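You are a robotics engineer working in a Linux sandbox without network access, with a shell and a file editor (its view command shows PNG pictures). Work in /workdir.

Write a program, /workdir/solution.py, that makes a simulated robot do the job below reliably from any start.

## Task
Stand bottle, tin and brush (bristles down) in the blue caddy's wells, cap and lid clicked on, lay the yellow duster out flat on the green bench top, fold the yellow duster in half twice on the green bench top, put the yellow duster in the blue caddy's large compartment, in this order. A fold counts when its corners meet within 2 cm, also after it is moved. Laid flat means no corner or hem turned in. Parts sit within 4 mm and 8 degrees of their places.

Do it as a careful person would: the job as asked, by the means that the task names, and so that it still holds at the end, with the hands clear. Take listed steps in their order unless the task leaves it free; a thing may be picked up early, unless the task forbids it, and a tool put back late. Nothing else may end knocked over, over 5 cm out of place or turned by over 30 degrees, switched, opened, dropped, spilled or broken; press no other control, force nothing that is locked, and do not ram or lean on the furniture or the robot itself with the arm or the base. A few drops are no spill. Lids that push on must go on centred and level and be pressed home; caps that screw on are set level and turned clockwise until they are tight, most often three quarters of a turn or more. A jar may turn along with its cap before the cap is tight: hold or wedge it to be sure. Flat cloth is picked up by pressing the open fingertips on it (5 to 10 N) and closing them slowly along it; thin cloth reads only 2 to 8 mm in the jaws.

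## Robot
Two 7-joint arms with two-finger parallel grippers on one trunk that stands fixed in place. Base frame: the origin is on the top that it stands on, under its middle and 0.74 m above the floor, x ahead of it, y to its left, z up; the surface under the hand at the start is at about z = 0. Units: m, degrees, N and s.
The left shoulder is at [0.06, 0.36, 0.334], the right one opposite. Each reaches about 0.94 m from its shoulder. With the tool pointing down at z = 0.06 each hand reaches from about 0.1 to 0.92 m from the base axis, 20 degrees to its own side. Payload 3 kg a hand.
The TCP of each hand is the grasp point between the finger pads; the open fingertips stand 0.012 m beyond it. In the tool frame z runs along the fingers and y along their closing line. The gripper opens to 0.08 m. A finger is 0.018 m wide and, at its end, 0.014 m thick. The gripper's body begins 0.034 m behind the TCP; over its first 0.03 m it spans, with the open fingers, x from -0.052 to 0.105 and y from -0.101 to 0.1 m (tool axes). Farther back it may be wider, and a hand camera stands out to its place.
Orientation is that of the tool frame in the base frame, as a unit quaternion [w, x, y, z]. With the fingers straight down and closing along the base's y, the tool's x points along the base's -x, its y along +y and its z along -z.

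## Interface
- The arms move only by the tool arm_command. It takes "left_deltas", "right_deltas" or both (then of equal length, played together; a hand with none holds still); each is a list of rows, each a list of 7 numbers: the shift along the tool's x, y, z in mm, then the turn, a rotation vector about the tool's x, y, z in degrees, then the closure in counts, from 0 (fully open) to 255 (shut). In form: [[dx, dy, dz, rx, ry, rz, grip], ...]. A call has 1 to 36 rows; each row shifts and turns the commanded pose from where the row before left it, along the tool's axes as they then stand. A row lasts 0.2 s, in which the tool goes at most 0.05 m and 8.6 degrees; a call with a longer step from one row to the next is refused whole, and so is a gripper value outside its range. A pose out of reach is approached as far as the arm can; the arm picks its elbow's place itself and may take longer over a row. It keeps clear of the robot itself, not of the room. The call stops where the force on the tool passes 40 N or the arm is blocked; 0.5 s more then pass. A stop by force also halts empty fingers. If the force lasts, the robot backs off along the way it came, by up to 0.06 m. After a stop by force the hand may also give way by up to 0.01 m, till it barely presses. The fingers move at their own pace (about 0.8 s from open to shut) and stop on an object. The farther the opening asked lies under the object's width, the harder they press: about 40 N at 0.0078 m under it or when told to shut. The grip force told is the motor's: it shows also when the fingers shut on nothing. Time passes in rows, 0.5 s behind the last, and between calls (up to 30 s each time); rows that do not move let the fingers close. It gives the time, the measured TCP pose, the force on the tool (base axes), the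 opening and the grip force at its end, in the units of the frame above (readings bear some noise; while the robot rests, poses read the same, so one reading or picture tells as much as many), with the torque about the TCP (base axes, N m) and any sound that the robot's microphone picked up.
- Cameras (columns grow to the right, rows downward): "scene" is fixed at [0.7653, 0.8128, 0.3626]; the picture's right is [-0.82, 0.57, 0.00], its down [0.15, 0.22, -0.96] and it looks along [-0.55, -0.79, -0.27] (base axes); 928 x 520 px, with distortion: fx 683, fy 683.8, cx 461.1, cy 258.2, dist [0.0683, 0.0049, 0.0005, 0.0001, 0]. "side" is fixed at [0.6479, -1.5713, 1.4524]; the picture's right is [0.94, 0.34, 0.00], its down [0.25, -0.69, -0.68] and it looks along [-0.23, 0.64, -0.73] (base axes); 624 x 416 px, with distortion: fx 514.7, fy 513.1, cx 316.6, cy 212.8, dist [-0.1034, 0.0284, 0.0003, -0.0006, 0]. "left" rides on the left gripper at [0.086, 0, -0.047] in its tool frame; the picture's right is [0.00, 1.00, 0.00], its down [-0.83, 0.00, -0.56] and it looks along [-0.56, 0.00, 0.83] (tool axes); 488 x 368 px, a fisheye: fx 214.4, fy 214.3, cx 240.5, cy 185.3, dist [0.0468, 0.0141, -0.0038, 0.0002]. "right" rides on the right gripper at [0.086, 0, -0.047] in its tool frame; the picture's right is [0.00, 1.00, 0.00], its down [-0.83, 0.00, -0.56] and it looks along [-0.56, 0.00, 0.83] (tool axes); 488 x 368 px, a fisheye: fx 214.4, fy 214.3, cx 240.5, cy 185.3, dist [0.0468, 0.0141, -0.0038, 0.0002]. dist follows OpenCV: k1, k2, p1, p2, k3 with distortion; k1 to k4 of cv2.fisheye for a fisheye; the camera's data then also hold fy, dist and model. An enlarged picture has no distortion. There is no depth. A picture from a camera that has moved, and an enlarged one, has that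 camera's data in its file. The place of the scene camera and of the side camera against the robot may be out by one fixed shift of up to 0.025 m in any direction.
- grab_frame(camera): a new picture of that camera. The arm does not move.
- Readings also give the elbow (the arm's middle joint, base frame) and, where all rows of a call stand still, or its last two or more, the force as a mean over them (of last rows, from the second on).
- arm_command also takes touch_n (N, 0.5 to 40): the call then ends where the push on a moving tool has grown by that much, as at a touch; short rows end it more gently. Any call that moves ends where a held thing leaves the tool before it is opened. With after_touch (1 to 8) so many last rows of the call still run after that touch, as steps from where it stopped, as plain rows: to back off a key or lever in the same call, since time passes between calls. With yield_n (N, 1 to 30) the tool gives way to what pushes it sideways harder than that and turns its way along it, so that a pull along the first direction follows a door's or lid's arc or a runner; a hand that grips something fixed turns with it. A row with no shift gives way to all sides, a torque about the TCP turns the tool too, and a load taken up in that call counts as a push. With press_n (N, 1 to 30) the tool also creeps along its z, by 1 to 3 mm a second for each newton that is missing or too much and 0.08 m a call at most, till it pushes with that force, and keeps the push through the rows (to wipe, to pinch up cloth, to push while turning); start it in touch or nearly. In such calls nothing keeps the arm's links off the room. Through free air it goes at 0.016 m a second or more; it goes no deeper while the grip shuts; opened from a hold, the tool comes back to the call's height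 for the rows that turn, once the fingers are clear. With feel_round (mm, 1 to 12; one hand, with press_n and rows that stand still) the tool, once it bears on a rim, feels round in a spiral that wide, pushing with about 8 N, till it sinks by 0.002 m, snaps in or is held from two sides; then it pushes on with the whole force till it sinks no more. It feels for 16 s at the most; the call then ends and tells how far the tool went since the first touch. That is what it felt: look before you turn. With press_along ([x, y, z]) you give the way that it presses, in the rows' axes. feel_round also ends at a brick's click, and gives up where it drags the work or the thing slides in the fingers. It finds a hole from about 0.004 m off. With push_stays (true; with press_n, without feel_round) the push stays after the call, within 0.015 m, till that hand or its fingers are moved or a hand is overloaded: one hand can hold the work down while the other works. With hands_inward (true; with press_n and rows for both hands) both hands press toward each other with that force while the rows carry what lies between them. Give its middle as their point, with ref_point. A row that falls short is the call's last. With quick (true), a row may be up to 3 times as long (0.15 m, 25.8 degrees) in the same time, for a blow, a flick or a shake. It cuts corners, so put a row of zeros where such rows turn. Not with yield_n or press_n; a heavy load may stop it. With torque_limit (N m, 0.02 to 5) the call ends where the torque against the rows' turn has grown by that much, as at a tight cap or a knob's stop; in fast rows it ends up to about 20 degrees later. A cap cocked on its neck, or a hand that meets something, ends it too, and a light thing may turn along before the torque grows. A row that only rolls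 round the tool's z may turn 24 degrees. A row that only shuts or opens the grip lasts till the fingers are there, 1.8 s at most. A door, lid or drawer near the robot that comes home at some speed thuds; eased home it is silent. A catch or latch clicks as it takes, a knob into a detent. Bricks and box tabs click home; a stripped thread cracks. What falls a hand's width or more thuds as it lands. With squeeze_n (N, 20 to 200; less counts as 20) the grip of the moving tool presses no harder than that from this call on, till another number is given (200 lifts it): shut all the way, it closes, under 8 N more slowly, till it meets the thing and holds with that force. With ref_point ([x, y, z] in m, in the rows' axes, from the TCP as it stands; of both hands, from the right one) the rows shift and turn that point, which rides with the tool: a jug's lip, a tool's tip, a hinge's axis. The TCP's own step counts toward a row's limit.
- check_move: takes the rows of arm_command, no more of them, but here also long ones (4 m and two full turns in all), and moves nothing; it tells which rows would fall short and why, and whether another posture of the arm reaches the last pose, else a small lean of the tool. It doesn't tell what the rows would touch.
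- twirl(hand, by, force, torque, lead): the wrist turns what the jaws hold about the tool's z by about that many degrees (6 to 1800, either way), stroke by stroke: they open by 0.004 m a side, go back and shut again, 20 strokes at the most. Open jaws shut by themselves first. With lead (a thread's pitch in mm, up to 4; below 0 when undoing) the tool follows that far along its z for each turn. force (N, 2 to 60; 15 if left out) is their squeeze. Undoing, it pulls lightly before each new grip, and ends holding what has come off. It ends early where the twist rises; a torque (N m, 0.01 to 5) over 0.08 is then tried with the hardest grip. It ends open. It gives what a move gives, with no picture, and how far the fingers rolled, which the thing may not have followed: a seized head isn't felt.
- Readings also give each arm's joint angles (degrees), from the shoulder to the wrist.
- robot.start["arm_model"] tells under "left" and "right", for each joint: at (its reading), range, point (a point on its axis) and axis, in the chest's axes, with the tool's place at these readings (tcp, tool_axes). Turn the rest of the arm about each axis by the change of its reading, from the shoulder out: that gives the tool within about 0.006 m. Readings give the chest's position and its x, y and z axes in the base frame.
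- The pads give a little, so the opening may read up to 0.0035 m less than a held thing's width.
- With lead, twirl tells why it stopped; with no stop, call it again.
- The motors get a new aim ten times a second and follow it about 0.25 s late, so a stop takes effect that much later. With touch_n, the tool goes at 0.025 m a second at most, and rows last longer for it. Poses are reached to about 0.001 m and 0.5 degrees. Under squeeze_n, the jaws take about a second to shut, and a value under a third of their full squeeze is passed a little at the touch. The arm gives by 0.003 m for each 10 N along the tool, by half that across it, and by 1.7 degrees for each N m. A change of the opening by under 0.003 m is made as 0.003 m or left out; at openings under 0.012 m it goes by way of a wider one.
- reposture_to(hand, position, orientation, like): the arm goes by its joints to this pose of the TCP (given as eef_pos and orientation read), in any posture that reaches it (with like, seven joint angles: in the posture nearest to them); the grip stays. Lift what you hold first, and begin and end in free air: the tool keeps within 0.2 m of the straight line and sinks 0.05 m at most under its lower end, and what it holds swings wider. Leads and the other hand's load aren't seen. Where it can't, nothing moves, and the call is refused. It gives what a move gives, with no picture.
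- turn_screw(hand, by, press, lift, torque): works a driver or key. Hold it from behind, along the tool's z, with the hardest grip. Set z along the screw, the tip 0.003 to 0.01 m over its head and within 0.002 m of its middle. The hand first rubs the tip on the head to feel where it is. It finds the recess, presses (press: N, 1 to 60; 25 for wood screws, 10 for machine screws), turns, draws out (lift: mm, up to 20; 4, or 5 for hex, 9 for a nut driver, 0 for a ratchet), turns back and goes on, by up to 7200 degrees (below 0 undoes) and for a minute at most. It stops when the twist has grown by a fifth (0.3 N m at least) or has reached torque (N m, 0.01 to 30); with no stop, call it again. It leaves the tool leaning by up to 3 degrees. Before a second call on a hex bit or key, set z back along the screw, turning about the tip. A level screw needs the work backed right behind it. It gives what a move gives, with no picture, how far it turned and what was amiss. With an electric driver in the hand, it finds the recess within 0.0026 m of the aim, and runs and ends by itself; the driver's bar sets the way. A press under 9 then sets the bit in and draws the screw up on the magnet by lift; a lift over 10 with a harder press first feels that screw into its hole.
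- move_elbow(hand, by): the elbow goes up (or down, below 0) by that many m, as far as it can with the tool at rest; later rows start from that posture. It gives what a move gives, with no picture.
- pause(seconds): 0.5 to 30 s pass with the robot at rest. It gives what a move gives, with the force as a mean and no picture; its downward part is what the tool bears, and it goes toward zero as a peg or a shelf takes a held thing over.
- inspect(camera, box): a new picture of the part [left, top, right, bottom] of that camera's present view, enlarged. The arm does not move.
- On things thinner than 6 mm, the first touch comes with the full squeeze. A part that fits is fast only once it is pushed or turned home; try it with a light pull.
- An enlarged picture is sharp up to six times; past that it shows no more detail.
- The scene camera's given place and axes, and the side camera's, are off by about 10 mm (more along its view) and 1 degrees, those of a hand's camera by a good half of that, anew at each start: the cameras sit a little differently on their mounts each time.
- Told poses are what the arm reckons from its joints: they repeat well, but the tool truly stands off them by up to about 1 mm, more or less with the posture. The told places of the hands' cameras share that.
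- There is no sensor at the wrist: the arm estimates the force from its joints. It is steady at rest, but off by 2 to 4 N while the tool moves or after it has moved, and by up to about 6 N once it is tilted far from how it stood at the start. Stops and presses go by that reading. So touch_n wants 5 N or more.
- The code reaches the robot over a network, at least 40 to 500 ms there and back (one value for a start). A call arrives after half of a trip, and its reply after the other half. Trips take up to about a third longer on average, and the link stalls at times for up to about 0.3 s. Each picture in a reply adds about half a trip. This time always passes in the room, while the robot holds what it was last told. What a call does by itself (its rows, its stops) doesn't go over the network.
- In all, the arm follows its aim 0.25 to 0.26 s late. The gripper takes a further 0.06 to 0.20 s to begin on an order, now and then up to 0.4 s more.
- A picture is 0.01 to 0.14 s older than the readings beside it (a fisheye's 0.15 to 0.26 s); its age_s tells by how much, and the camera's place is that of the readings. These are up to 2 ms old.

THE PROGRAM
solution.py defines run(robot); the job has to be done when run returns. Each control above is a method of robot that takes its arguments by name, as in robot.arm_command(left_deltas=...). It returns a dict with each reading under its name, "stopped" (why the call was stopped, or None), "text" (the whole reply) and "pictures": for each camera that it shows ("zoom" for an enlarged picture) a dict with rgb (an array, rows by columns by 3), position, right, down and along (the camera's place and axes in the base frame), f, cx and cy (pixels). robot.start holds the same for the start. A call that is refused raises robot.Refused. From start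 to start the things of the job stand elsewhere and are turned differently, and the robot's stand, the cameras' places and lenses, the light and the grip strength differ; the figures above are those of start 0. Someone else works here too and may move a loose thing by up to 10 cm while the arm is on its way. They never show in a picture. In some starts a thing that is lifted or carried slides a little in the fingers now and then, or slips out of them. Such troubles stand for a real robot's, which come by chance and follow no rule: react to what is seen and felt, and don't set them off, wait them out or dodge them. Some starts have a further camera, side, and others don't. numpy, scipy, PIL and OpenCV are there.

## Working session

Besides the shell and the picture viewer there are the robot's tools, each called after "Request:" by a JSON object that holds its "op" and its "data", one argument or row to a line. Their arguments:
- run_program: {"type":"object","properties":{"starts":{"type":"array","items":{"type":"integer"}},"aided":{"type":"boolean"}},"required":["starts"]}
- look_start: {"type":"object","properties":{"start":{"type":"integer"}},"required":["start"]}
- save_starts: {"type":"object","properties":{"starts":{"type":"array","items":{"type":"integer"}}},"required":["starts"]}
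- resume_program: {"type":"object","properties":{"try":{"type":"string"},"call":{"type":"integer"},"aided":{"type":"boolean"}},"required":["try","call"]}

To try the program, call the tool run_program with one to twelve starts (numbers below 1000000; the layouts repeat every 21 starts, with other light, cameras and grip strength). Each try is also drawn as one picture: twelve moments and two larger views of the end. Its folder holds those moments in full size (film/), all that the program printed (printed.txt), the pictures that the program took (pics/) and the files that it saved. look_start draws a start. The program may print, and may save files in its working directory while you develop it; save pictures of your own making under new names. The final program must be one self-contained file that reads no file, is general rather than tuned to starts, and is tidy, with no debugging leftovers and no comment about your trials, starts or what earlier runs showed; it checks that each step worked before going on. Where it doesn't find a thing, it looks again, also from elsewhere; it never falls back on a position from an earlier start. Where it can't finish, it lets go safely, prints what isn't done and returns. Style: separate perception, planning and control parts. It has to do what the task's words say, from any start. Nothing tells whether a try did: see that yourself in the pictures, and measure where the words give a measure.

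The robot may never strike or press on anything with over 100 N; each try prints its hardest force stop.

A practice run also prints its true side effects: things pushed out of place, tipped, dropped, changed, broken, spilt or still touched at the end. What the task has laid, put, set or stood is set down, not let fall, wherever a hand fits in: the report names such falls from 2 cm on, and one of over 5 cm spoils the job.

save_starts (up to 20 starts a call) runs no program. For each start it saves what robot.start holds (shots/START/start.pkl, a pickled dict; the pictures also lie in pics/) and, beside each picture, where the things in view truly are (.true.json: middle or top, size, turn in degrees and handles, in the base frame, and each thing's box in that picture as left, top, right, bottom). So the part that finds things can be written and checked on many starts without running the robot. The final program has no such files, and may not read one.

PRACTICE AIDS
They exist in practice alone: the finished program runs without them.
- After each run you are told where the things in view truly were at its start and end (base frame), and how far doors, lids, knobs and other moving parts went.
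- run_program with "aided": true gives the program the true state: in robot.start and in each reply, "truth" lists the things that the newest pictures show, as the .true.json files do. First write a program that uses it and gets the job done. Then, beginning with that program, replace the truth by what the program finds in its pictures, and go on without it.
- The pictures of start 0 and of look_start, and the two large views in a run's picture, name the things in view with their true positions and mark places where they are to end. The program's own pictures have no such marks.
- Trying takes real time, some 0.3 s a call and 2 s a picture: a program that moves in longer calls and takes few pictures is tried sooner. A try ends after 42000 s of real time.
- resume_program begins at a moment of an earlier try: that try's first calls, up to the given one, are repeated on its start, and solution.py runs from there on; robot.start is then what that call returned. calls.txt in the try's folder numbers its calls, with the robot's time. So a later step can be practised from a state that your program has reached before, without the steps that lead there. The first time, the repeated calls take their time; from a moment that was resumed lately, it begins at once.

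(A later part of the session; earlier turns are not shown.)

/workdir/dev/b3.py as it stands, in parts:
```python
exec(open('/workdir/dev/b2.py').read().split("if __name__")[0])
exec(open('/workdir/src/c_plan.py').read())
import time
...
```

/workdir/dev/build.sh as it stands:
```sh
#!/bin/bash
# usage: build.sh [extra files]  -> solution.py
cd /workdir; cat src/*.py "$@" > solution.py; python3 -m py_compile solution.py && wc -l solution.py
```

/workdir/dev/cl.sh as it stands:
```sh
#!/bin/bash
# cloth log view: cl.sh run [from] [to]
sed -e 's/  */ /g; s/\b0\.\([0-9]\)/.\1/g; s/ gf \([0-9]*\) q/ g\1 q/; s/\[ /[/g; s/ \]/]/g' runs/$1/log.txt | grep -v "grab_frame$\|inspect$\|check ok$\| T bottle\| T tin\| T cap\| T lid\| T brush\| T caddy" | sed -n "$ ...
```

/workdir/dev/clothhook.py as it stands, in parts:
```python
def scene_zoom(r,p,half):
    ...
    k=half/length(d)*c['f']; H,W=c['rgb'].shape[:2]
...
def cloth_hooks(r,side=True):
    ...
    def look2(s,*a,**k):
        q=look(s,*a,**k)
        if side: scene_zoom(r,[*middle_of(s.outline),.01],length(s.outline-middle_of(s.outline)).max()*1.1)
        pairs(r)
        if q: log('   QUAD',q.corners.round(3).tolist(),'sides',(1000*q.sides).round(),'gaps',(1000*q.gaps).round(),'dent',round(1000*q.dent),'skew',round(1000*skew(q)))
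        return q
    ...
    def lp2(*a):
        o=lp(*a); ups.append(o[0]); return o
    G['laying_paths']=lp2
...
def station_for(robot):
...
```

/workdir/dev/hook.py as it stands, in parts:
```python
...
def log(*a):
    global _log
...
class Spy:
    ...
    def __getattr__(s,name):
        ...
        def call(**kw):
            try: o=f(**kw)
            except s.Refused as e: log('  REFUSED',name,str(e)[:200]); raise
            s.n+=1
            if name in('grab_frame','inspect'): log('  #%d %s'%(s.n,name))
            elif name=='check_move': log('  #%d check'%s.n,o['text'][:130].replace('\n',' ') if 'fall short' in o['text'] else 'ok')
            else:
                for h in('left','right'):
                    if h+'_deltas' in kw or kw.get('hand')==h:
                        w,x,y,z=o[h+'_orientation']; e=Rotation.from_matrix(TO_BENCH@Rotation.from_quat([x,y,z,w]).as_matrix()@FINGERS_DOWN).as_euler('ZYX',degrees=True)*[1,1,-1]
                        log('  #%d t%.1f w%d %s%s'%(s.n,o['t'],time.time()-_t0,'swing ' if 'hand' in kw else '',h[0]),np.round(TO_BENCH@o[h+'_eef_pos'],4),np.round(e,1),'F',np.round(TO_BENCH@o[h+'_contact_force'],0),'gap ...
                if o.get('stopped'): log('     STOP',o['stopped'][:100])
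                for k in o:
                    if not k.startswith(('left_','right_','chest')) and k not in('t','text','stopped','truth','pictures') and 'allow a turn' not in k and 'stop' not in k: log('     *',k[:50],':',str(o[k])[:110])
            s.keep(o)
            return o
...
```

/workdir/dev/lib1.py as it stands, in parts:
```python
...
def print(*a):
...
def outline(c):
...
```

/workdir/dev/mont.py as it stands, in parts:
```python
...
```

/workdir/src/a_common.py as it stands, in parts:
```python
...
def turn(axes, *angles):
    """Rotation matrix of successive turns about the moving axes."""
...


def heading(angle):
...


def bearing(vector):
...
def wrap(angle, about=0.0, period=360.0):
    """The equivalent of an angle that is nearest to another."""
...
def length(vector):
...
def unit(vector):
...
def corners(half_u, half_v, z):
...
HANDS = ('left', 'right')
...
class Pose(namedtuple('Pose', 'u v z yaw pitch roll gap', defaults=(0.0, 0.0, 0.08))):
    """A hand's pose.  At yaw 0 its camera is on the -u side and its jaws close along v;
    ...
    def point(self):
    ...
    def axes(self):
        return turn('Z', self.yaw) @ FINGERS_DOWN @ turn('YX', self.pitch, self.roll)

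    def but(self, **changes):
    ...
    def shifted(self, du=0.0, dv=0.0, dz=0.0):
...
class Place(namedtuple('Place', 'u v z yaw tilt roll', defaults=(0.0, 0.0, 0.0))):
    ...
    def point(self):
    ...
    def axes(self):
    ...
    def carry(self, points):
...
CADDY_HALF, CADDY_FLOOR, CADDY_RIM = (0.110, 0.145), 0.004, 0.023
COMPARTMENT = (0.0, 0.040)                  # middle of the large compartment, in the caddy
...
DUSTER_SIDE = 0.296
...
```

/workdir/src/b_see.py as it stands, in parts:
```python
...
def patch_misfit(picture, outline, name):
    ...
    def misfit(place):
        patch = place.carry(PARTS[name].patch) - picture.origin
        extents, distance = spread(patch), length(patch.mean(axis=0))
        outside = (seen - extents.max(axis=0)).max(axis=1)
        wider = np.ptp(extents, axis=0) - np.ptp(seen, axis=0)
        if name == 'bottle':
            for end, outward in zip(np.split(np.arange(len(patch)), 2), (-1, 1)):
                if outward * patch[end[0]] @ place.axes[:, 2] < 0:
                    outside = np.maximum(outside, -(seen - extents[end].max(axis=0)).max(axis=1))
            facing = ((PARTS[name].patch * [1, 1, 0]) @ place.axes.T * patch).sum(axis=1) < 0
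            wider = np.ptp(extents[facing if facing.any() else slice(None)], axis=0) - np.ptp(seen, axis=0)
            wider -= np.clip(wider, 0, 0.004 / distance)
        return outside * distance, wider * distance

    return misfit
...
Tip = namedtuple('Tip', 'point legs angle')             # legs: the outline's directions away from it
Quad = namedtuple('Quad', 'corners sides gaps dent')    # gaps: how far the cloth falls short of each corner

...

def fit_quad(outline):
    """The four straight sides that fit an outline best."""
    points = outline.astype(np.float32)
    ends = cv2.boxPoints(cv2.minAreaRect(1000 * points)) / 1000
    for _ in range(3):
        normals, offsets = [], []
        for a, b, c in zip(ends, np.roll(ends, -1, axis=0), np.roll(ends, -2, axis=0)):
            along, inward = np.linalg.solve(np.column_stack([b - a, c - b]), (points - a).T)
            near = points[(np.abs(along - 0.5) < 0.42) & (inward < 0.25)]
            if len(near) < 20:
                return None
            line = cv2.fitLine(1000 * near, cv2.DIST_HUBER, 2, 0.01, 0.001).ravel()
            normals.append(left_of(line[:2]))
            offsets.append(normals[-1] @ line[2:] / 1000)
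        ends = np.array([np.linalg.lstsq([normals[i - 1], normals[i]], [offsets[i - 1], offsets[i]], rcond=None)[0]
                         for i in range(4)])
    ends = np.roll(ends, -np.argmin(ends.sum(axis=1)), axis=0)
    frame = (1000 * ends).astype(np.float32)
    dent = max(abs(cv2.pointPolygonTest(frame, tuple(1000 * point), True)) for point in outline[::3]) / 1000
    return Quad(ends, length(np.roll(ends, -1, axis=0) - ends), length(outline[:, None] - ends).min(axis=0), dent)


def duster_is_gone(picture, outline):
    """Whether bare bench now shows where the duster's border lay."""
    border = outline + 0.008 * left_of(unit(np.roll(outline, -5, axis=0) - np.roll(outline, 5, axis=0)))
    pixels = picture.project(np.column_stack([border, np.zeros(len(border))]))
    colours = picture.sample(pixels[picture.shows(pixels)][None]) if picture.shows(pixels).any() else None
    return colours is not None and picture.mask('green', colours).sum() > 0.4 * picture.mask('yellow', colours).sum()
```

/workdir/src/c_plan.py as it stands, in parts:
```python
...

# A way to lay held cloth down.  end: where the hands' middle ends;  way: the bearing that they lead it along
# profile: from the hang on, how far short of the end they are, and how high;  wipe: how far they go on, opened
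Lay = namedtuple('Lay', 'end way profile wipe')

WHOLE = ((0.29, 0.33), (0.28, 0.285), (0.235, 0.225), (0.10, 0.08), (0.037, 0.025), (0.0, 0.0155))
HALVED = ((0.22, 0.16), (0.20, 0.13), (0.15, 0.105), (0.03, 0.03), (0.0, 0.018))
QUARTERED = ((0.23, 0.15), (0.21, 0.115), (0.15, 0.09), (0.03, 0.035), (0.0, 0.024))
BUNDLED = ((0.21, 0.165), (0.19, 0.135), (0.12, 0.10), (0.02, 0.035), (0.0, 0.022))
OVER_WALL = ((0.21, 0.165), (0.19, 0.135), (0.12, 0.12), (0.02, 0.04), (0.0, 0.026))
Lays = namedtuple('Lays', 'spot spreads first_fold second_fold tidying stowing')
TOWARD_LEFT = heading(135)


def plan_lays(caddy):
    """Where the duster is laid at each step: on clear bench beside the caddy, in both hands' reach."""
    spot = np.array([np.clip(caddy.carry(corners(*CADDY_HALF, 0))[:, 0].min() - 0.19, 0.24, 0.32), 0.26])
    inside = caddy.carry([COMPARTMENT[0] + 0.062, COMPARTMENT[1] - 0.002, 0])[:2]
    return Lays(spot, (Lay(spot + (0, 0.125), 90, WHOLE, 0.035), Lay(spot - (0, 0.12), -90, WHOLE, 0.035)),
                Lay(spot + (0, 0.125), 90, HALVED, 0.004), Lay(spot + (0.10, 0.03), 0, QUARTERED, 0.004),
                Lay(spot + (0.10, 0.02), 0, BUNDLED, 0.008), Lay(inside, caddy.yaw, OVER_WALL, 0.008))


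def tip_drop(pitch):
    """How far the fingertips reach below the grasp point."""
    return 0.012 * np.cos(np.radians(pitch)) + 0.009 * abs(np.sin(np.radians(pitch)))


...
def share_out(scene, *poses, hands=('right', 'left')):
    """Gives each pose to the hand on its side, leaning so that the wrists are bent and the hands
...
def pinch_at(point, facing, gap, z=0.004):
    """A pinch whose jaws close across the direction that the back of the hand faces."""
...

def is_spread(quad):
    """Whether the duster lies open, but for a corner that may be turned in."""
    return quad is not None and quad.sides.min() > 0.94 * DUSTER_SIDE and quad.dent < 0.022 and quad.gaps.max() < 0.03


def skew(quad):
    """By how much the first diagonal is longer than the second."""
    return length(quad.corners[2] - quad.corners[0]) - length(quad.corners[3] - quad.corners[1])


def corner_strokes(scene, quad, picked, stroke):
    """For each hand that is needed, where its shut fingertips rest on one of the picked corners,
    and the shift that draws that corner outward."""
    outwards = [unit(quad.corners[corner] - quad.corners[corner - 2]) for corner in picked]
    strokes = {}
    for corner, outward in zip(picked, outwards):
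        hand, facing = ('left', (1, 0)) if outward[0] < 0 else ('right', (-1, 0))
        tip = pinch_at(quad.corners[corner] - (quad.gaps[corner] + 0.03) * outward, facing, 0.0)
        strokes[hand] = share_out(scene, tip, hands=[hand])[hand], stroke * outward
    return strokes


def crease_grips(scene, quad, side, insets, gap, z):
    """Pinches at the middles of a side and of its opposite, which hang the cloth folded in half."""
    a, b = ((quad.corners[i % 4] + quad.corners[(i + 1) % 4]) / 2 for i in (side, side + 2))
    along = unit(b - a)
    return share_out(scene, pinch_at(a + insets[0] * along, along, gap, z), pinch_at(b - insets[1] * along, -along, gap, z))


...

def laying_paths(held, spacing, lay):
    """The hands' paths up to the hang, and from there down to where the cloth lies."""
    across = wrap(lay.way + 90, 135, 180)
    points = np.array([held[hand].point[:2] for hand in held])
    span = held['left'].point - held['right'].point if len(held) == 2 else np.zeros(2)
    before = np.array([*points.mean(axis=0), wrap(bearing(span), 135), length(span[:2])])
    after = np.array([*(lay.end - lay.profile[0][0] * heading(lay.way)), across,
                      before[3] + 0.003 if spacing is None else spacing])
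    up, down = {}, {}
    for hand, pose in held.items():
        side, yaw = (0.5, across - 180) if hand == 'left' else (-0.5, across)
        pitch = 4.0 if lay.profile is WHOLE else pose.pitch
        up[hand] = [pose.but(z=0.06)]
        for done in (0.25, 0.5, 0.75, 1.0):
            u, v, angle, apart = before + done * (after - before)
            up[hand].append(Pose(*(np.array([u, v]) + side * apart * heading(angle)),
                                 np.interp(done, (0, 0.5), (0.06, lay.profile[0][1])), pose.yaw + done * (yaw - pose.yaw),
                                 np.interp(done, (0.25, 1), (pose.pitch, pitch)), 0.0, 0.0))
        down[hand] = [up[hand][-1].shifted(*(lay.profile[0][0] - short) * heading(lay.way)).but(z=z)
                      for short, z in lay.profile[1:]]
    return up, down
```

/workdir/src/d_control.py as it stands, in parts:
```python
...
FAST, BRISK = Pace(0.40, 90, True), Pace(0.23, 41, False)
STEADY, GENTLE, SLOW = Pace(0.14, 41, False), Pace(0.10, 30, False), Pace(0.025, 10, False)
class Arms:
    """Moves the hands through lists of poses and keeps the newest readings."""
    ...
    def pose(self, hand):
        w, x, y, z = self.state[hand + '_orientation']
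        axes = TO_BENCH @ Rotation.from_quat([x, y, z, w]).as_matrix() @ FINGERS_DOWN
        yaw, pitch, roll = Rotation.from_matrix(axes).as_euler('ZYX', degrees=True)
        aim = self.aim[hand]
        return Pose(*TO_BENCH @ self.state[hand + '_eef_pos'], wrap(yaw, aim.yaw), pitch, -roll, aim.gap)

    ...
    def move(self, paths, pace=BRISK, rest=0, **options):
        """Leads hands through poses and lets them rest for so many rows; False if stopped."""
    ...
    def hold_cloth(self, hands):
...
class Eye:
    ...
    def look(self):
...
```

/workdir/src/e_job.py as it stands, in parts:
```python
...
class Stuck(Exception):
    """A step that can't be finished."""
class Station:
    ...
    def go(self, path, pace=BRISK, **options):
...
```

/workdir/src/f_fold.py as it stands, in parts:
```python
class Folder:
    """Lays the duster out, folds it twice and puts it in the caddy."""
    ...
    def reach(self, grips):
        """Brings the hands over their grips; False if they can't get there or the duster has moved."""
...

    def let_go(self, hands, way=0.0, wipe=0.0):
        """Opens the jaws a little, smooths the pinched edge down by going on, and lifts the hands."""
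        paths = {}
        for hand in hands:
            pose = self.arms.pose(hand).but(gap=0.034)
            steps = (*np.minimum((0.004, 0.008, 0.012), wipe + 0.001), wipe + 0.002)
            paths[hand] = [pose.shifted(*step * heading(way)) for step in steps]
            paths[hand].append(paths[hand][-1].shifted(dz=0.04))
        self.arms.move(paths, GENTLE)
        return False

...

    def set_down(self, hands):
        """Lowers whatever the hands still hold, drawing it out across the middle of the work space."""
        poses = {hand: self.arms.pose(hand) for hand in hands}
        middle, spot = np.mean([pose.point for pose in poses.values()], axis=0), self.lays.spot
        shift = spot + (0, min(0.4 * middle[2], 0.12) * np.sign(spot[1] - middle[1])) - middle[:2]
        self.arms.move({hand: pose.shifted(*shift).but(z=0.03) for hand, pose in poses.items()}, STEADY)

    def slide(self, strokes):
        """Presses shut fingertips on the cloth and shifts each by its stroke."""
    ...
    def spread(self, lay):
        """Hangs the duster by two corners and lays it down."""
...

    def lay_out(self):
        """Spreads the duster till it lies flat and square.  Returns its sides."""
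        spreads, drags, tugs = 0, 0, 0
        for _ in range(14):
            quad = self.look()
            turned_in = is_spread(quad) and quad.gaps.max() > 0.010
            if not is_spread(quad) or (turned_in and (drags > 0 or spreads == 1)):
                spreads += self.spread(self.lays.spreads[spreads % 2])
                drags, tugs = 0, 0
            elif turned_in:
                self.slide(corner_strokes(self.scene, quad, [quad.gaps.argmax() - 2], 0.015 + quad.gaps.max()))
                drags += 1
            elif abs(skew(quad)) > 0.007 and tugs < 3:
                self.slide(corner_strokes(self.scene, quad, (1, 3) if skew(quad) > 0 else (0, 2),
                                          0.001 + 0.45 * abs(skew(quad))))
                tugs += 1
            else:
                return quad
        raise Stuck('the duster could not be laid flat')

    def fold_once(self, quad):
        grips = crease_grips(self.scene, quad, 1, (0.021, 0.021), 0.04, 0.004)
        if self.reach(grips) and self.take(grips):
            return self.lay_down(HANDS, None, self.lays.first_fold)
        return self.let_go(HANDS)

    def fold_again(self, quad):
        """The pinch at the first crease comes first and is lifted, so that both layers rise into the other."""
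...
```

View /workdir/my/m1.png

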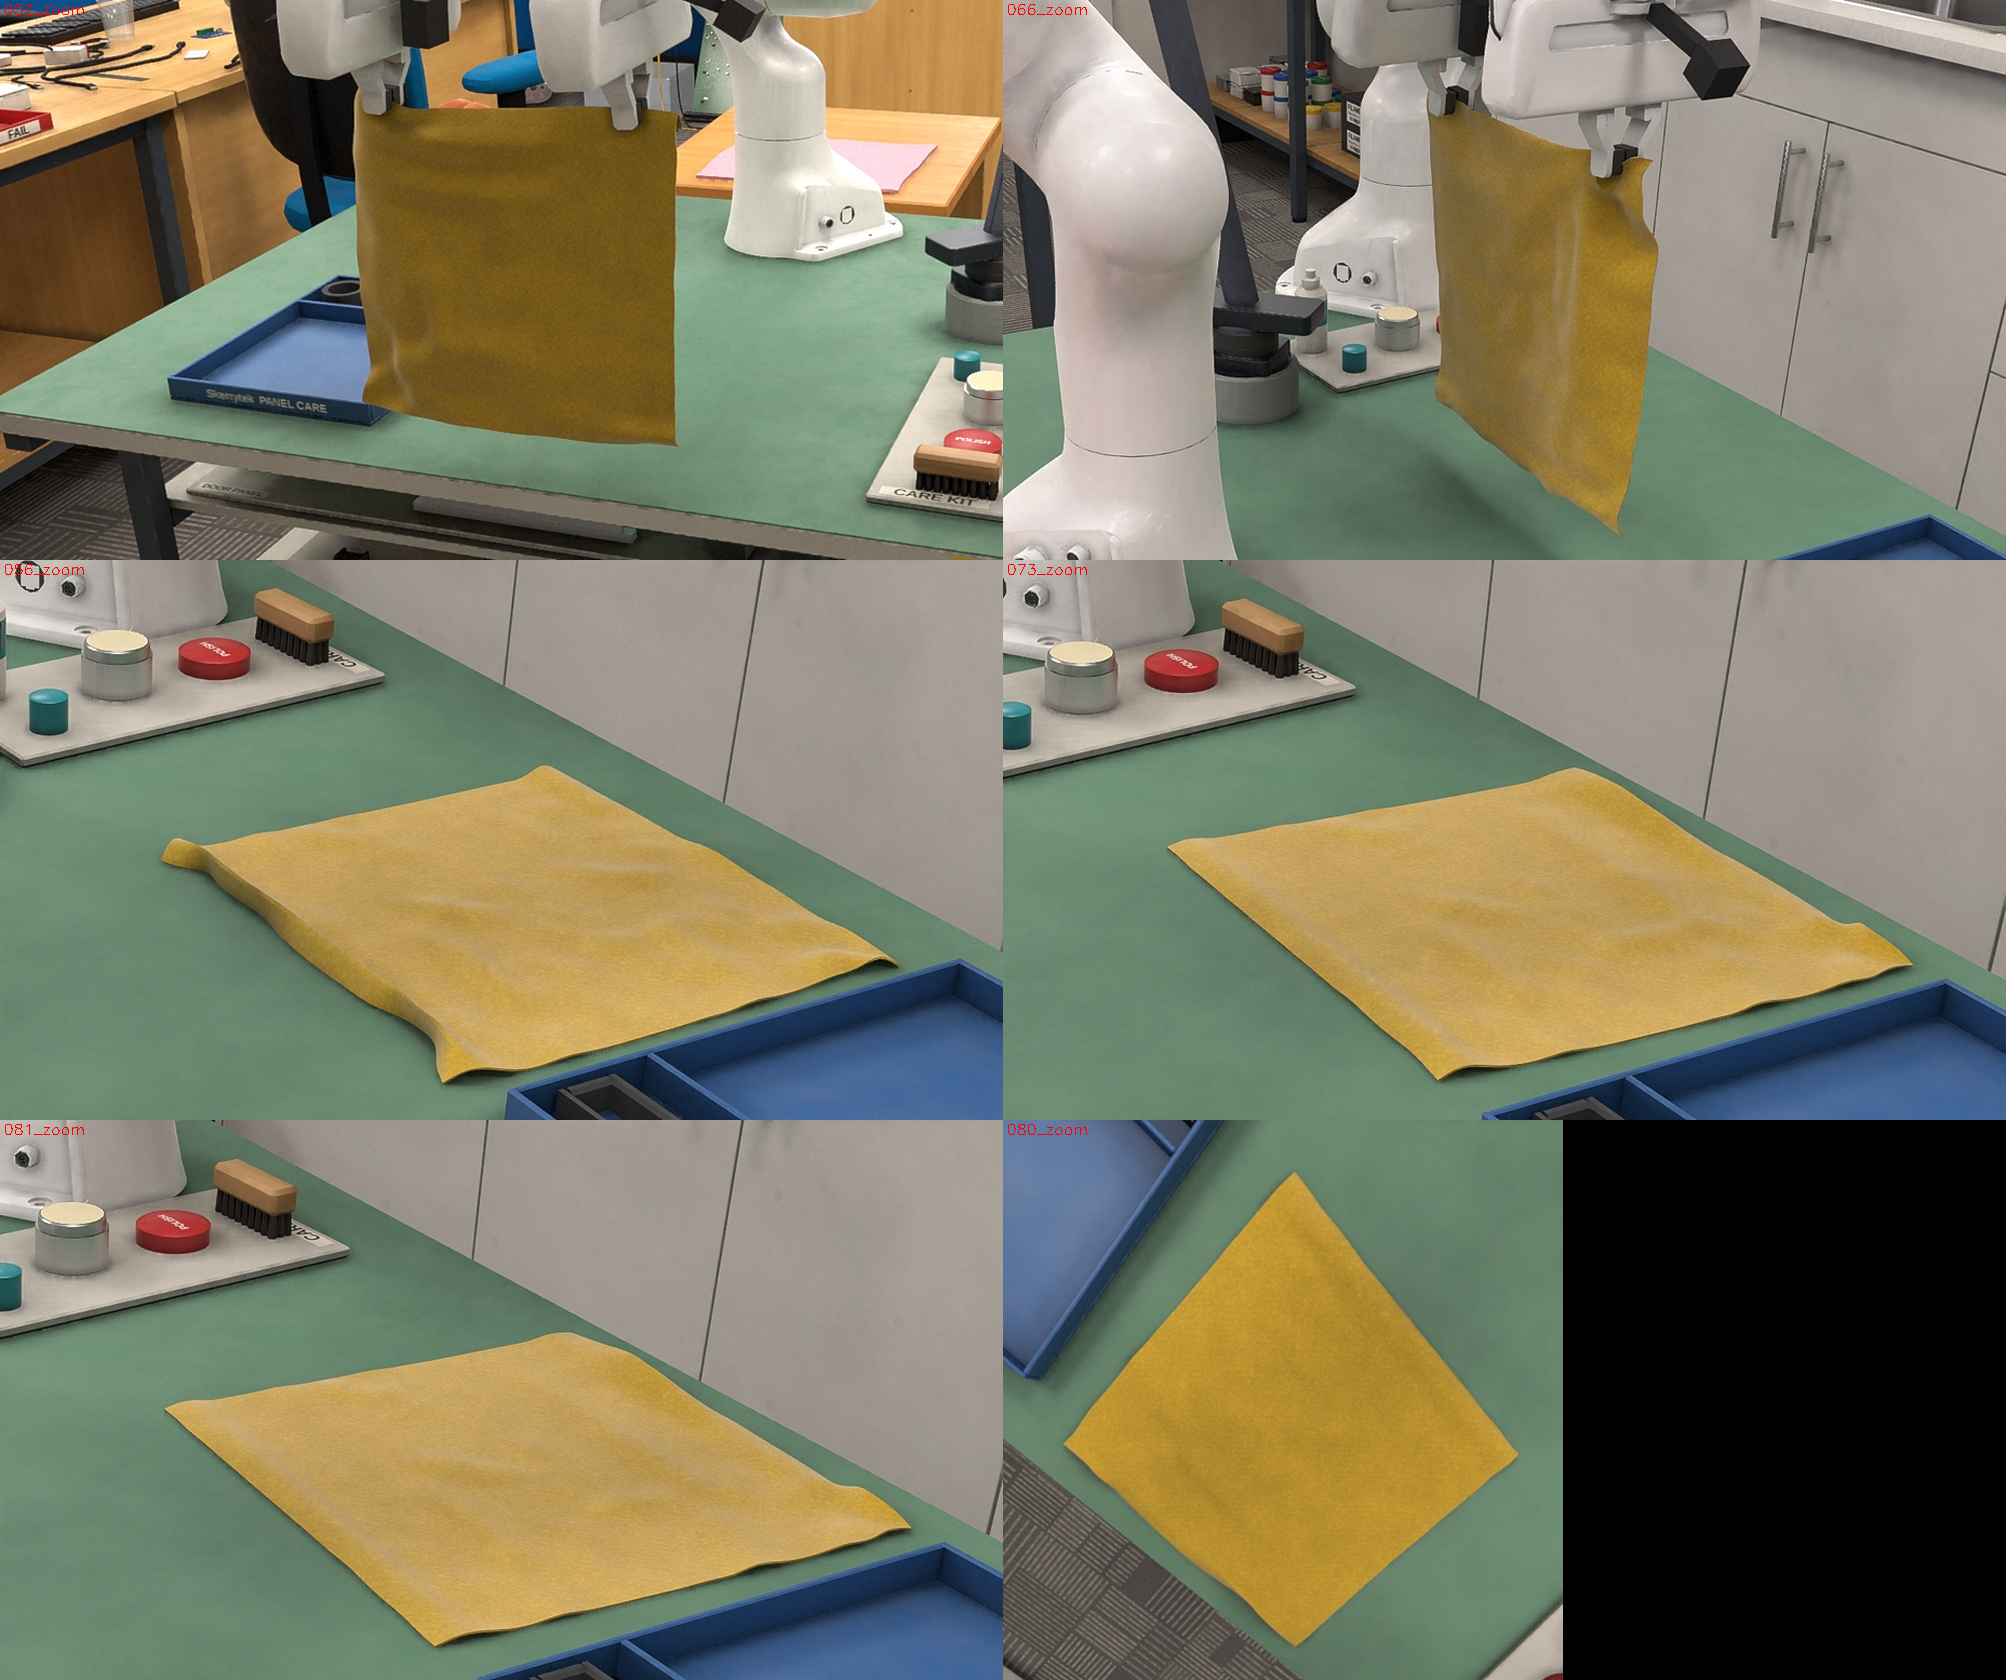

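```bash
cd /workdir
cat > dev/x31.py <<'E'
def tips_of(quad, outline):
    out=unit(quad.corners-quad.corners.mean(axis=0))
    return np.array([outline[np.argmax(outline@o)] for o in out])
def drag(f,q,picked,stroke):
    T=tips_of(q,f.outline); strokes={}
    for c in picked:
        o=unit(T[c]-T[c-2]); hand,facing=('left',(1,0)) if o[0]<0 else ('right',(-1,0))
        strokes[hand]=share_out(f.scene,pinch_at(T[c]-.035*o,facing,0.0),hands=[hand])[hand],np.array(stroke)
    f.slide(strokes)
def run(robot):
    try:
        r,st=station_for(robot); cloth_hooks(r); f=Folder(st); A=f.arms
        scene_zoom(r,[.32,.13,.01],.17)
        A.move({h:[A.pose(h).but(gap=.036)]*3 for h in HANDS},GENTLE)
        scene_zoom(r,[.32,.13,.01],.17)
        A.move({h:A.pose(h).but(z=.06) for h in HANDS},GENTLE)
        q=f.look(); log('TIPS',tips_of(q,f.outline).round(3).tolist())
        drag(f,q,(2,3),(0,.035))
        q=f.look(); log('TIPS',tips_of(q,f.outline).round(3).tolist())
    except Exception: log(traceback.format_exc()); print('crash')
E
bash dev/build.sh dev/hook.py dev/clothhook.py dev/x31.py
```

```text
1470 solution.py
```

Request:
{"op": "resume_program", "data": {
  "try": "030_start8",
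  "call": 40,
  "aided": true
}}

```text
start 8: the program ran to its end; ended at 108 s after 14 calls; force stops 0; side effects: none; picture: runs/031_start8/film.png
truly, at the start (base frame, m): spray bottle middle [0.05, 0.149, 0.051], turned 134.0 degrees; polish tin middle [0.136, 0.182, 0.025], turned 134.0 degrees; grille brush middle [0.241, 0.283, 0.025], turned 134.0 degrees; teal cap middle [0.106, 0.105, 0.02], turned 134.0 degrees; red lid middle [0.194, 0.238, 0.014], turned 134.0 degrees; yellow duster middle [0.354, -0.015, 0.019], its own corners [[0.332, -0.123, 0.001], [0.287, -0.022, 0.001], [0.302, -0.011, 0.013], [0.46, -0.025, 0.001]], 25% lying open; green bench top top [0.247, -0.177, 0.0], turned 135.0 degrees; blue caddy's large compartment top [0.636, -0.24, 0.004], turned 135.0 degrees; blue caddy middle [0.608, -0.269, 0.013], turned 135.0 degrees; care kit board middle [0.157, 0.203, 0.004], turned 134.0 degrees; side rail middle [0.476, -0.167, -0.172], turned -45.0 degrees
truly, at the end (base frame, m): spray bottle middle [0.05, 0.149, 0.051], turned 134.0 degrees; polish tin middle [0.136, 0.182, 0.025], turned 134.0 degrees; grille brush middle [0.241, 0.283, 0.025], turned 134.0 degrees; teal cap middle [0.106, 0.105, 0.02], turned 134.0 degrees; red lid middle [0.194, 0.238, 0.014], turned 134.0 degrees; yellow duster middle [0.438, -0.025, 0.002], its own corners [[0.646, -0.029, 0.001], [0.435, -0.231, 0.001], [0.228, -0.022, 0.001], [0.439, 0.183, 0.001]], 99% lying open; green bench top top [0.247, -0.177, 0.0], turned 135.0 degrees; blue caddy's large compartment top [0.636, -0.24, 0.004], turned 135.0 degrees; care kit board middle [0.157, 0.203, 0.004], turned 134.0 degrees
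truly, parts that move: brown postal box left front ear turns from 90 (shut) to 0 (open) degrees: -0 at the start, -0 to -0 on the way, -0 at the end
```

```bash
cd /workdir; bash dev/cl.sh 031_start8 | cut -c1-150; P=runs/031_start8/pics; ls $P | grep zoom.png; python3 dev/mont.py my/m1.png 420 3 $(ls $P/*zoom.png)
```

```text
 T duster [[.476, .401, .001], [.462, .12, .013], [.18, .129, .002], [.18, .402, .001]] open .91 .023
 #2 t88.3 w721 l [.2133 .1396 .0159] [.2 4.1 .2] F [0. 1. 0.] gap .0364 g0 q [28 31 30 139 -40 23 48]
 #2 t88.3 w721 r [.427 .1394 .0186] [179.9 4. .2] F [-0. 0. -2.] gap .0364 g0 q [37 20 -11 158 -5 1 -103]
 T duster [[.476, .401, .001], [.465, .115, .001], [.179, .118, .002], [.18, .402, .001]] open .94 .015
 #4 t90.8 w737 l [.213 .1396 .0597] [.2 4.1 .2] F [-1. 1. 0.] gap .0364 g0 q [21 24 38 141 -32 27 42]
 #4 t90.8 w737 r [.4275 .1396 .0572] [179.9 4. .2] F [0. 1. -3.] gap .0364 g0 q [40 11 -14 160 -8 7 -102]
 #5 t93.8 w751 l [.0997 .539 .2214] [-34.8 -0. -.3] F [-1. -0. 2.] gap .0798 g0 q [-5 -17 13 155 6 42 -77]
 #5 t93.8 w751 r [.2754 .3089 .3253] [132.6 20.3 -.1] F [-0. 3. -2.] gap .0801 g0 q [48 6 3 110 -12 81 -32]
 PAIRS 01:287/287 02:410/410 03:296/296 12:286/286 13:405/405 23:284/284 open .94
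 QUAD [[.178, .125], [.475, .128], [.47, .408], [.183, .403]] sides [297. 280. 288. 278.] gaps [3. 2. 6. 3.] dent 12 skew 5
TIPS [[.176, .121], [.47, .121], [.473, .401], [.18, .398]]
>> slide (., {right:((.4477, .3768, .0160, 180.0000, 0, .0000, .0000), [0. .035]), left:((.2049, .3743, .0167, .0000, 5, .0000, .0000), [0. .035])})
 #9 t98.8 w777 l [.2041 .3732 .0594] [-.2 5.1 0.] F [-1. 0. 1.] gap .0 g14 q [2 18 28 147 -25 24 8]
 #9 t98.8 w777 r [.4477 .3771 .0592] [180. -0. .1] F [2. 0. 0.] gap .0 g22 q [30 34 1 114 -1 32 -104]
 #10 t102.0 w808 l [.2044 .4101 .0404] [-.2 5. -0.] F [0. 0. -1.] gap .0 g14 q [0 22 26 144 -30 23 7]
 #10 t102.0 w808 r [.448 .4114 .0401] [180. 0. .3] F [0. 1. -1.] gap .0 g22 q [31 41 0 105 0 34 -103]
 T duster [[.477, .436, .001], [.471, .144, .001], [.177, .146, .001], [.181, .44, .001]] open .99 .009
<< slide None
 #11 t105.4 w822 l [.1008 .5401 .2189] [-34.7 -.3 .2] F [-0. -0. -0.] gap .0801 g0 q [-13 -17 21 154 9 42 -80]
 #11 t105.4 w822 r [.2768 .3104 .3264] [132.2 20. -.2] F [-0. 2. -0.] gap .0801 g0 q [52 6 -1 110 -11 81 -32]
 PAIRS 01:292/292 02:418/418 03:296/296 12:294/294 13:414/414 23:294/294 open .99
 QUAD [[.178, .147], [.474, .148], [.472, .44], [.184, .438]] sides [296. 291. 289. 292.] gaps [1. 3. 2. 0.] dent 4 skew 5
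TIPS [[.178, .148], [.47, .146], [.475, .436], [.182, .438]]
056_zoom.png
058_zoom.png
063_zoom.png
064_zoom.png
071_zoom.png
072_zoom.png
```

View /workdir/my/m1.png

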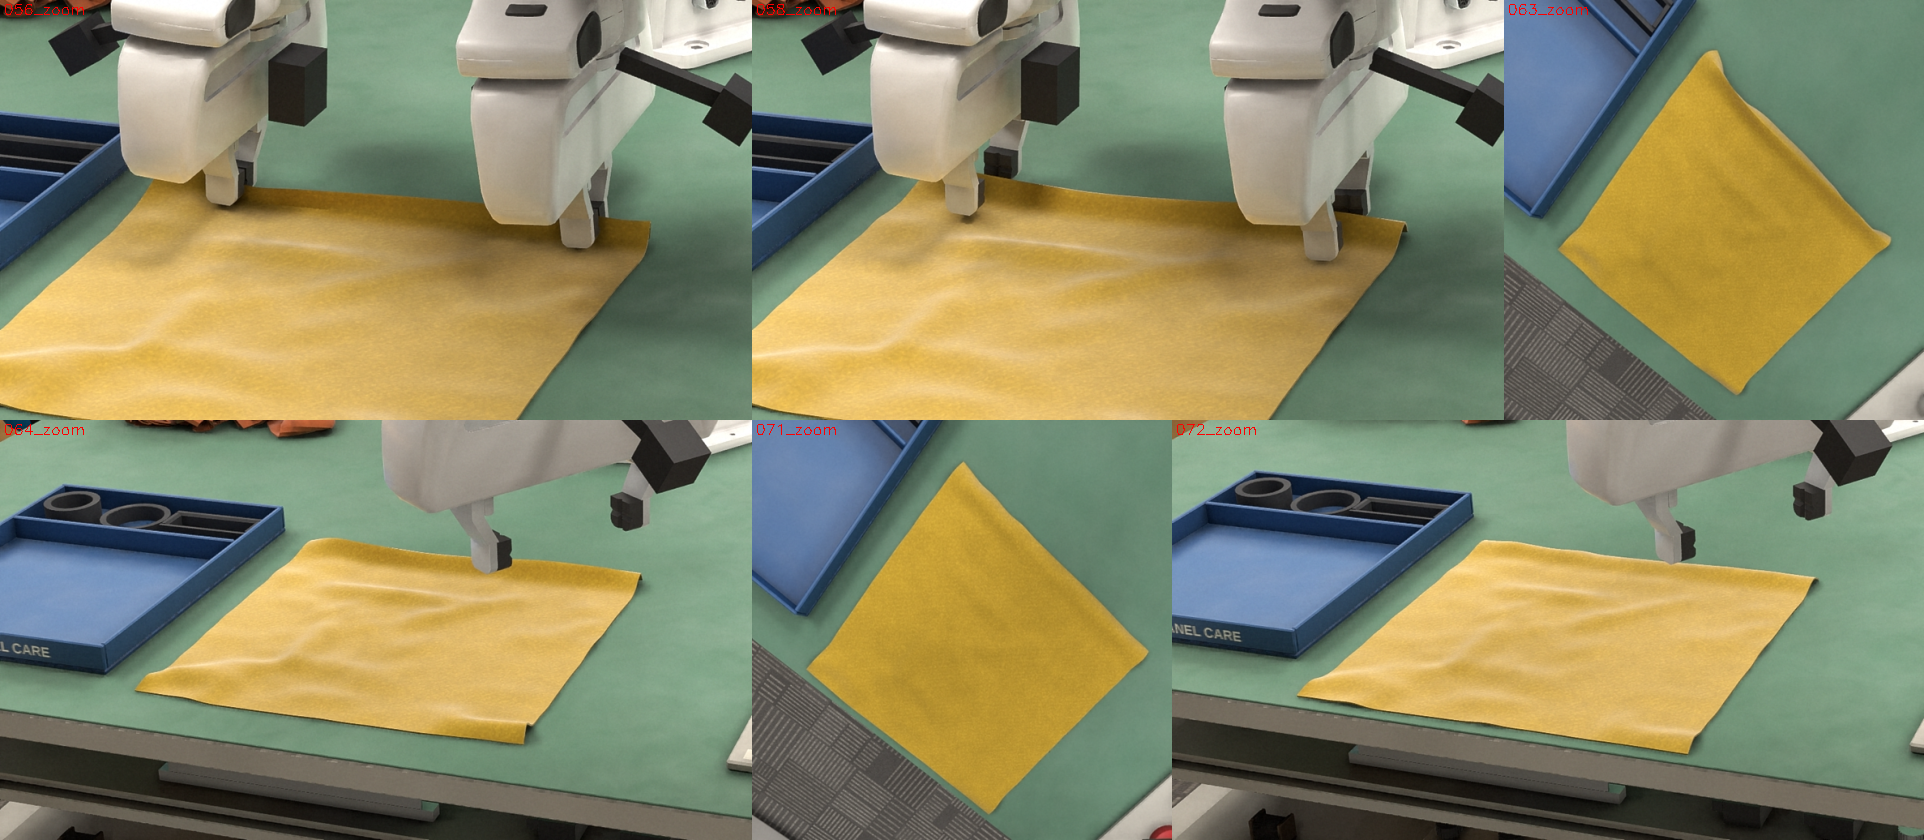

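```bash
cd /workdir && python3 - <<'E'
import re
def sub(f,a,b,cnt=1):
    s=open(f).read(); assert a in s,(f,a); open(f,'w').write(s.replace(a,b,cnt))
sub('src/a_common.py',"FINGERS_DOWN @ turn('YX', self.pitch, self.roll)","FINGERS_DOWN @ turn('XY', self.roll, self.pitch)")
sub('src/d_control.py',"yaw, pitch, roll = Rotation.from_matrix(axes).as_euler('ZYX', degrees=True)","yaw, roll, pitch = Rotation.from_matrix(axes).as_euler('ZXY', degrees=True)")
sub('dev/hook.py',".as_euler('ZYX',degrees=True)*[1,1,-1]",".as_euler('ZXY',degrees=True)[[0,2,1]]*[1,1,-1]")
# quad with tips
sub('src/b_see.py',"Quad = namedtuple('Quad', 'corners sides gaps dent')    # gaps: how far the cloth falls short of each corner",
"Quad = namedtuple('Quad', 'corners sides dent')         # dent: how far the outline strays from the sides")
s=open('src/b_see.py').read()
a=s.index('def fit_quad(outline):'); b=s.index('def duster_is_gone')
s=s[:a]+'''def fit_quad(outline):
    """The outline's four outermost corners, anticlockwise from that toward -u and -v."""
    box = cv2.boxPoints(cv2.minAreaRect((1000 * outline).astype(np.float32)))
    along, across = unit(box[1] - box[0]), unit(box[2] - box[1])
    diagonals = np.array([-along - across, along - across, along + across, across - along])
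    ends = outline[np.argmax(outline @ diagonals.T, axis=0)]
    ends = np.roll(ends, -np.argmin(ends.sum(axis=1)), axis=0)
    frame = (1000 * ends).astype(np.float32)
    dent = max(abs(cv2.pointPolygonTest(frame, tuple(1000 * point), True)) for point in outline[::3]) / 1000
    return Quad(ends, length(np.roll(ends, -1, axis=0) - ends), dent)


'''+s[b:]
open('src/b_see.py','w').write(s)

s=open('src/c_plan.py').read()
a=s.index('# A way to lay held cloth down.'); b=s.index('def tip_drop')
s=s[:a]+'''# A way to lay held cloth down.  end: where the hands' middle ends;  way: the bearing that they lead it along
# profile: from the hang on, how far short of the end they are, and how high;  lean: how far the fingers point back
Lay = namedtuple('Lay', 'end way profile lean')

WHOLE = ((0.29, 0.33), (0.28, 0.285), (0.235, 0.225), (0.10, 0.08), (0.037, 0.025), (0.0, 0.0165))
HALVED = ((0.19, 0.175), (0.18, 0.14), (0.13, 0.105), (0.03, 0.035), (0.0, 0.027))
QUARTERED = ((0.17, 0.17), (0.16, 0.13), (0.11, 0.09), (0.03, 0.046), (0.0, 0.040))
OVER_WALL = ((0.17, 0.185), (0.15, 0.15), (0.10, 0.125), (0.02, 0.055), (0.0, 0.044))
Lays = namedtuple('Lays', 'spot spreads first_fold second_fold stowing')
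TOWARD_LEFT = heading(135)


def plan_lays(caddy):
    """Where the duster is laid at each step: on clear bench beside the caddy, in both hands' reach."""
    spot = np.array([np.clip(caddy.carry(corners(*CADDY_HALF, 0))[:, 0].min() - 0.19, 0.24, 0.32), 0.26])
    inside = caddy.carry([COMPARTMENT[0] + 0.062, COMPARTMENT[1] - 0.002, 0])[:2]
    return Lays(spot, (Lay(spot + (0, 0.135), 90, WHOLE, 0), Lay(spot - (0, 0.13), -90, WHOLE, 0)),
                Lay(spot + (0, 0.125), 90, HALVED, 25), Lay(spot + (0.08, 0.03), 0, QUARTERED, 38),
                Lay(inside, caddy.yaw, OVER_WALL, 38))


'''+s[b:]
a=s.index('def is_spread'); b=s.index('def skew')
s=s[:a]+'''def is_spread(quad):
    """Whether the duster lies open, though a hem may stand up or a corner be turned in."""
    return quad.sides.min() > 0.88 * DUSTER_SIDE and quad.dent < 0.03


def is_flat(quad):
    return quad.sides.min() > 0.967 * DUSTER_SIDE and quad.dent < 0.007


'''+s[b:]
a=s.index('def corner_strokes'); b=s.index('def crease_grips')
s=s[:a]+'''def corner_strokes(scene, quad, strokes):
    """For each hand, where its shut fingertips rest on one of the given corners, and that corner's stroke."""
    plan = {}
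    for corner, stroke in strokes.items():
        outward = unit(quad.corners[corner] - quad.corners[corner - 2])
        hand, facing = ('left', (1, 0)) if outward[0] < 0 else ('right', (-1, 0))
        tip = pinch_at(quad.corners[corner] - 0.035 * outward, facing, 0.0)
        plan[hand] = share_out(scene, tip, hands=[hand])[hand], stroke
    return plan


def smoothing_strokes(scene, quad, way):
    """Strokes that draw the duster away from the hem that it was led by, so that this hem lies down."""
    trailing = np.argsort(quad.corners @ heading(way))[:2]
    return corner_strokes(scene, quad, {corner: -0.035 * heading(way) for corner in trailing})


def squaring_strokes(scene, quad):
    """Strokes that stretch the shorter diagonal."""
    stretch = 0.001 + 0.45 * abs(skew(quad))
    return corner_strokes(scene, quad, {corner: stretch * unit(quad.corners[corner] - quad.corners[corner - 2])
                                        for corner in ((1, 3) if skew(quad) > 0 else (0, 2))})


'''+s[b:]
a=s.index('def laying_paths')
s=s[:a]+'''def laying_paths(scene, held, spacing, lay):
    """The hands' paths up to the hang, and from there down to where the cloth lies."""
    across = wrap(lay.way + 90, 135, 180)
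    points = np.array([held[hand].point[:2] for hand in held])
    span = held['left'].point - held['right'].point if len(held) == 2 else np.zeros(2)
    before = np.array([*points.mean(axis=0), wrap(bearing(span), 135), length(span[:2])])
    after = np.array([*(lay.end - lay.profile[0][0] * heading(lay.way)), across,
                      before[3] + 0.003 if spacing is None else spacing])
    up, down = {}, {}
    for hand, pose in held.items():
        side, yaw = (0.5, across - 180) if hand == 'left' else (-0.5, across)
        pitch, roll = pose.pitch, lay.lean * np.sin(np.radians(lay.way - yaw))
        if lay.profile is WHOLE:
            last = pinch_at(lay.end + side * after[3] * heading(across), heading(yaw), 0.0)
            pitch = share_out(scene, last, hands=[hand])[hand].pitch
        up[hand] = [pose.but(z=0.06)]
        for done in (0.25, 0.5, 0.75, 1.0):
            u, v, angle, apart = before + done * (after - before)
            up[hand].append(Pose(*(np.array([u, v]) + side * apart * heading(angle)),
                                 np.interp(done, (0, 0.5), (0.06, lay.profile[0][1])), pose.yaw + done * (yaw - pose.yaw),
                                 *[np.interp(done, (0.25, 1), ends) for ends in ((pose.pitch, pitch), (0, roll))], 0.0))
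        down[hand] = [up[hand][-1].shifted(*(lay.profile[0][0] - short) * heading(lay.way)).but(z=z)
                      for short, z in lay.profile[1:]]
    return up, down


'''
open('src/c_plan.py','w').write(s)

s=open('src/f_fold.py').read()
a=s.index('    def let_go('); b=s.index('    def set_down(')
s=s[:a]+'''    def let_go(self, hands):
        """Opens the jaws a little and draws the hands back along their fingers."""
        poses = {hand: self.arms.pose(hand).but(gap=0.034) for hand in hands}
        self.arms.move({hand: [pose, pose.shifted(*-0.045 * pose.axes[:, 2])] for hand, pose in poses.items()}, GENTLE)
        return False

    def lay_down(self, hands, spacing, lay):
        """Hangs the held cloth, lays it along the bench and lets go.  False if it slipped on the way."""
        up, down = laying_paths(self.scene, {hand: self.arms.pose(hand) for hand in hands}, spacing, lay)
        rising, sinking = (BRISK, STEADY) if lay.profile is WHOLE else (STEADY, GENTLE)
        whole = self.arms.move(up, rising, rest=2) and self.arms.move(down, sinking)
        if not whole:
            self.set_down(hands)
        whole = whole and self.arms.hold_cloth(hands)
        self.let_go(hands)
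        return whole

'''+s[b:]
a=s.index('    def lay_out('); b=s.index('    def fold_once(')
s=s[:a]+'''    def lay_out(self):
        """Spreads the duster till it lies flat and square.  Returns its sides."""
        spreads, strokes = 0, 0
        for _ in range(16):
            quad = self.look()
            if is_flat(quad) and (abs(skew(quad)) < 0.007 or strokes > 3):
                return quad
            if is_flat(quad):
                self.slide(squaring_strokes(self.scene, quad))
            elif is_spread(quad) and spreads > 1 and strokes == 0:
                self.slide(smoothing_strokes(self.scene, quad, self.lays.spreads[(spreads - 1) % 2].way))
            else:
                spreads += self.spread(self.lays.spreads[spreads % 2])
                strokes = -1
            strokes += 1
        raise Stuck('the duster could not be laid flat')

'''+s[b:]
open('src/f_fold.py','w').write(s)
sub('dev/clothhook.py',"'gaps',(1000*q.gaps).round(),","")
E
cat > dev/x32.py <<'E'
def run(robot):
    try:
        r,st=station_for(robot); cloth_hooks(r); f=Folder(st); A=f.arms
        q=f.look()
        if not f.fold_once(q): return
        q=f.look(.004,f.lays.spot+(0,.05))
        if not f.fold_again(q): return
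        q=f.look(.009)
    except Exception: log(traceback.format_exc()); print('crash')
E
python3 - <<'E'
s=open('/workdir/dev/clothhook.py').read()
s=s.replace("""        return o
    Arms.move=mv2""","""        if side and ups and paths is downs[-1]:
            p=np.mean([x[-1].point for x in paths.values()],axis=0); scene_zoom(r,(p+np.mean([x[0].point for x in paths.values()],axis=0))*[.5,.5,0]+[0,0,.02],.16)
        return o
    Arms.move=mv2""").replace("ups=[]","ups=[]; downs=[]").replace("ups.append(o[0]);","ups.append(o[0]); downs.append(o[1]);")
open('/workdir/dev/clothhook.py','w').write(s)
E
bash dev/build.sh dev/hook.py dev/clothhook.py dev/x32.py; tail -8 runs/031_start8/calls.txt
```

```text
1461 solution.py
47 95.2 s inspect
48 96.1 s inspect
49 98.8 s arm_command
50 102.0 s arm_command
51 105.4 s arm_command
52 106.0 s grab_frame
53 106.8 s inspect
54 107.5 s inspect
```

Request:
{"op": "resume_program", "data": {
  "try": "031_start8",
  "call": 51,
  "aided": true
}}

```text
start 8: the program ran to its end; ended at 179 s after 33 calls; force stops 0; side effects: none; picture: runs/032_start8/film.png
truly, at the start (base frame, m): spray bottle middle [0.05, 0.149, 0.051], turned 134.0 degrees; polish tin middle [0.136, 0.182, 0.025], turned 134.0 degrees; grille brush middle [0.241, 0.283, 0.025], turned 134.0 degrees; teal cap middle [0.106, 0.105, 0.02], turned 134.0 degrees; red lid middle [0.194, 0.238, 0.014], turned 134.0 degrees; yellow duster middle [0.354, -0.015, 0.019], its own corners [[0.332, -0.123, 0.001], [0.287, -0.022, 0.001], [0.302, -0.011, 0.013], [0.46, -0.025, 0.001]], 25% lying open; green bench top top [0.247, -0.177, 0.0], turned 135.0 degrees; blue caddy's large compartment top [0.636, -0.24, 0.004], turned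 135.0 degrees; blue caddy middle [0.608, -0.269, 0.013], turned 135.0 degrees; care kit board middle [0.157, 0.203, 0.004], turned 134.0 degrees; side rail middle [0.476, -0.167, -0.172], turned -45.0 degrees
truly, at the end (base frame, m): spray bottle middle [0.05, 0.149, 0.051], turned 134.0 degrees; polish tin middle [0.136, 0.182, 0.025], turned 134.0 degrees; grille brush middle [0.241, 0.283, 0.025], turned 134.0 degrees; teal cap middle [0.106, 0.105, 0.02], turned 134.0 degrees; red lid middle [0.194, 0.238, 0.014], turned 134.0 degrees; yellow duster middle [0.406, -0.034, 0.005], its own corners [[0.314, -0.003, 0.001], [0.32, -0.034, 0.001], [0.301, -0.014, 0.007], [0.306, -0.013, 0.007]], 27% lying open; green bench top top [0.247, -0.177, 0.0], turned 135.0 degrees; blue caddy's large compartment top [0.636, -0.24, 0.004], turned 135.0 degrees; side rail middle [0.476, -0.167, -0.172], turned -45.0 degrees; blue caddy middle [0.608, -0.269, 0.013], turned 135.0 degrees; end block middle [0.292, -0.026, -0.177], turned 135.0 degrees; panel kit board middle [0.405, -0.238, -0.186], turned 135.0 degrees; end block middle [0.237, 0.029, -0.177], turned 135.0 degrees; thumb nut middle [0.211, 0.098, -0.179], turned 135.0 degrees; care kit board middle [0.157, 0.203, 0.004], turned 134.0 degrees; cover nut middle [0.436, -0.24, -0.3], turned 135.0 degrees
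truly, parts that move: brown postal box left front ear turns from 90 (shut) to 0 (open) degrees: -0 at the start, -0 to -0 on the way, -0 at the end
```

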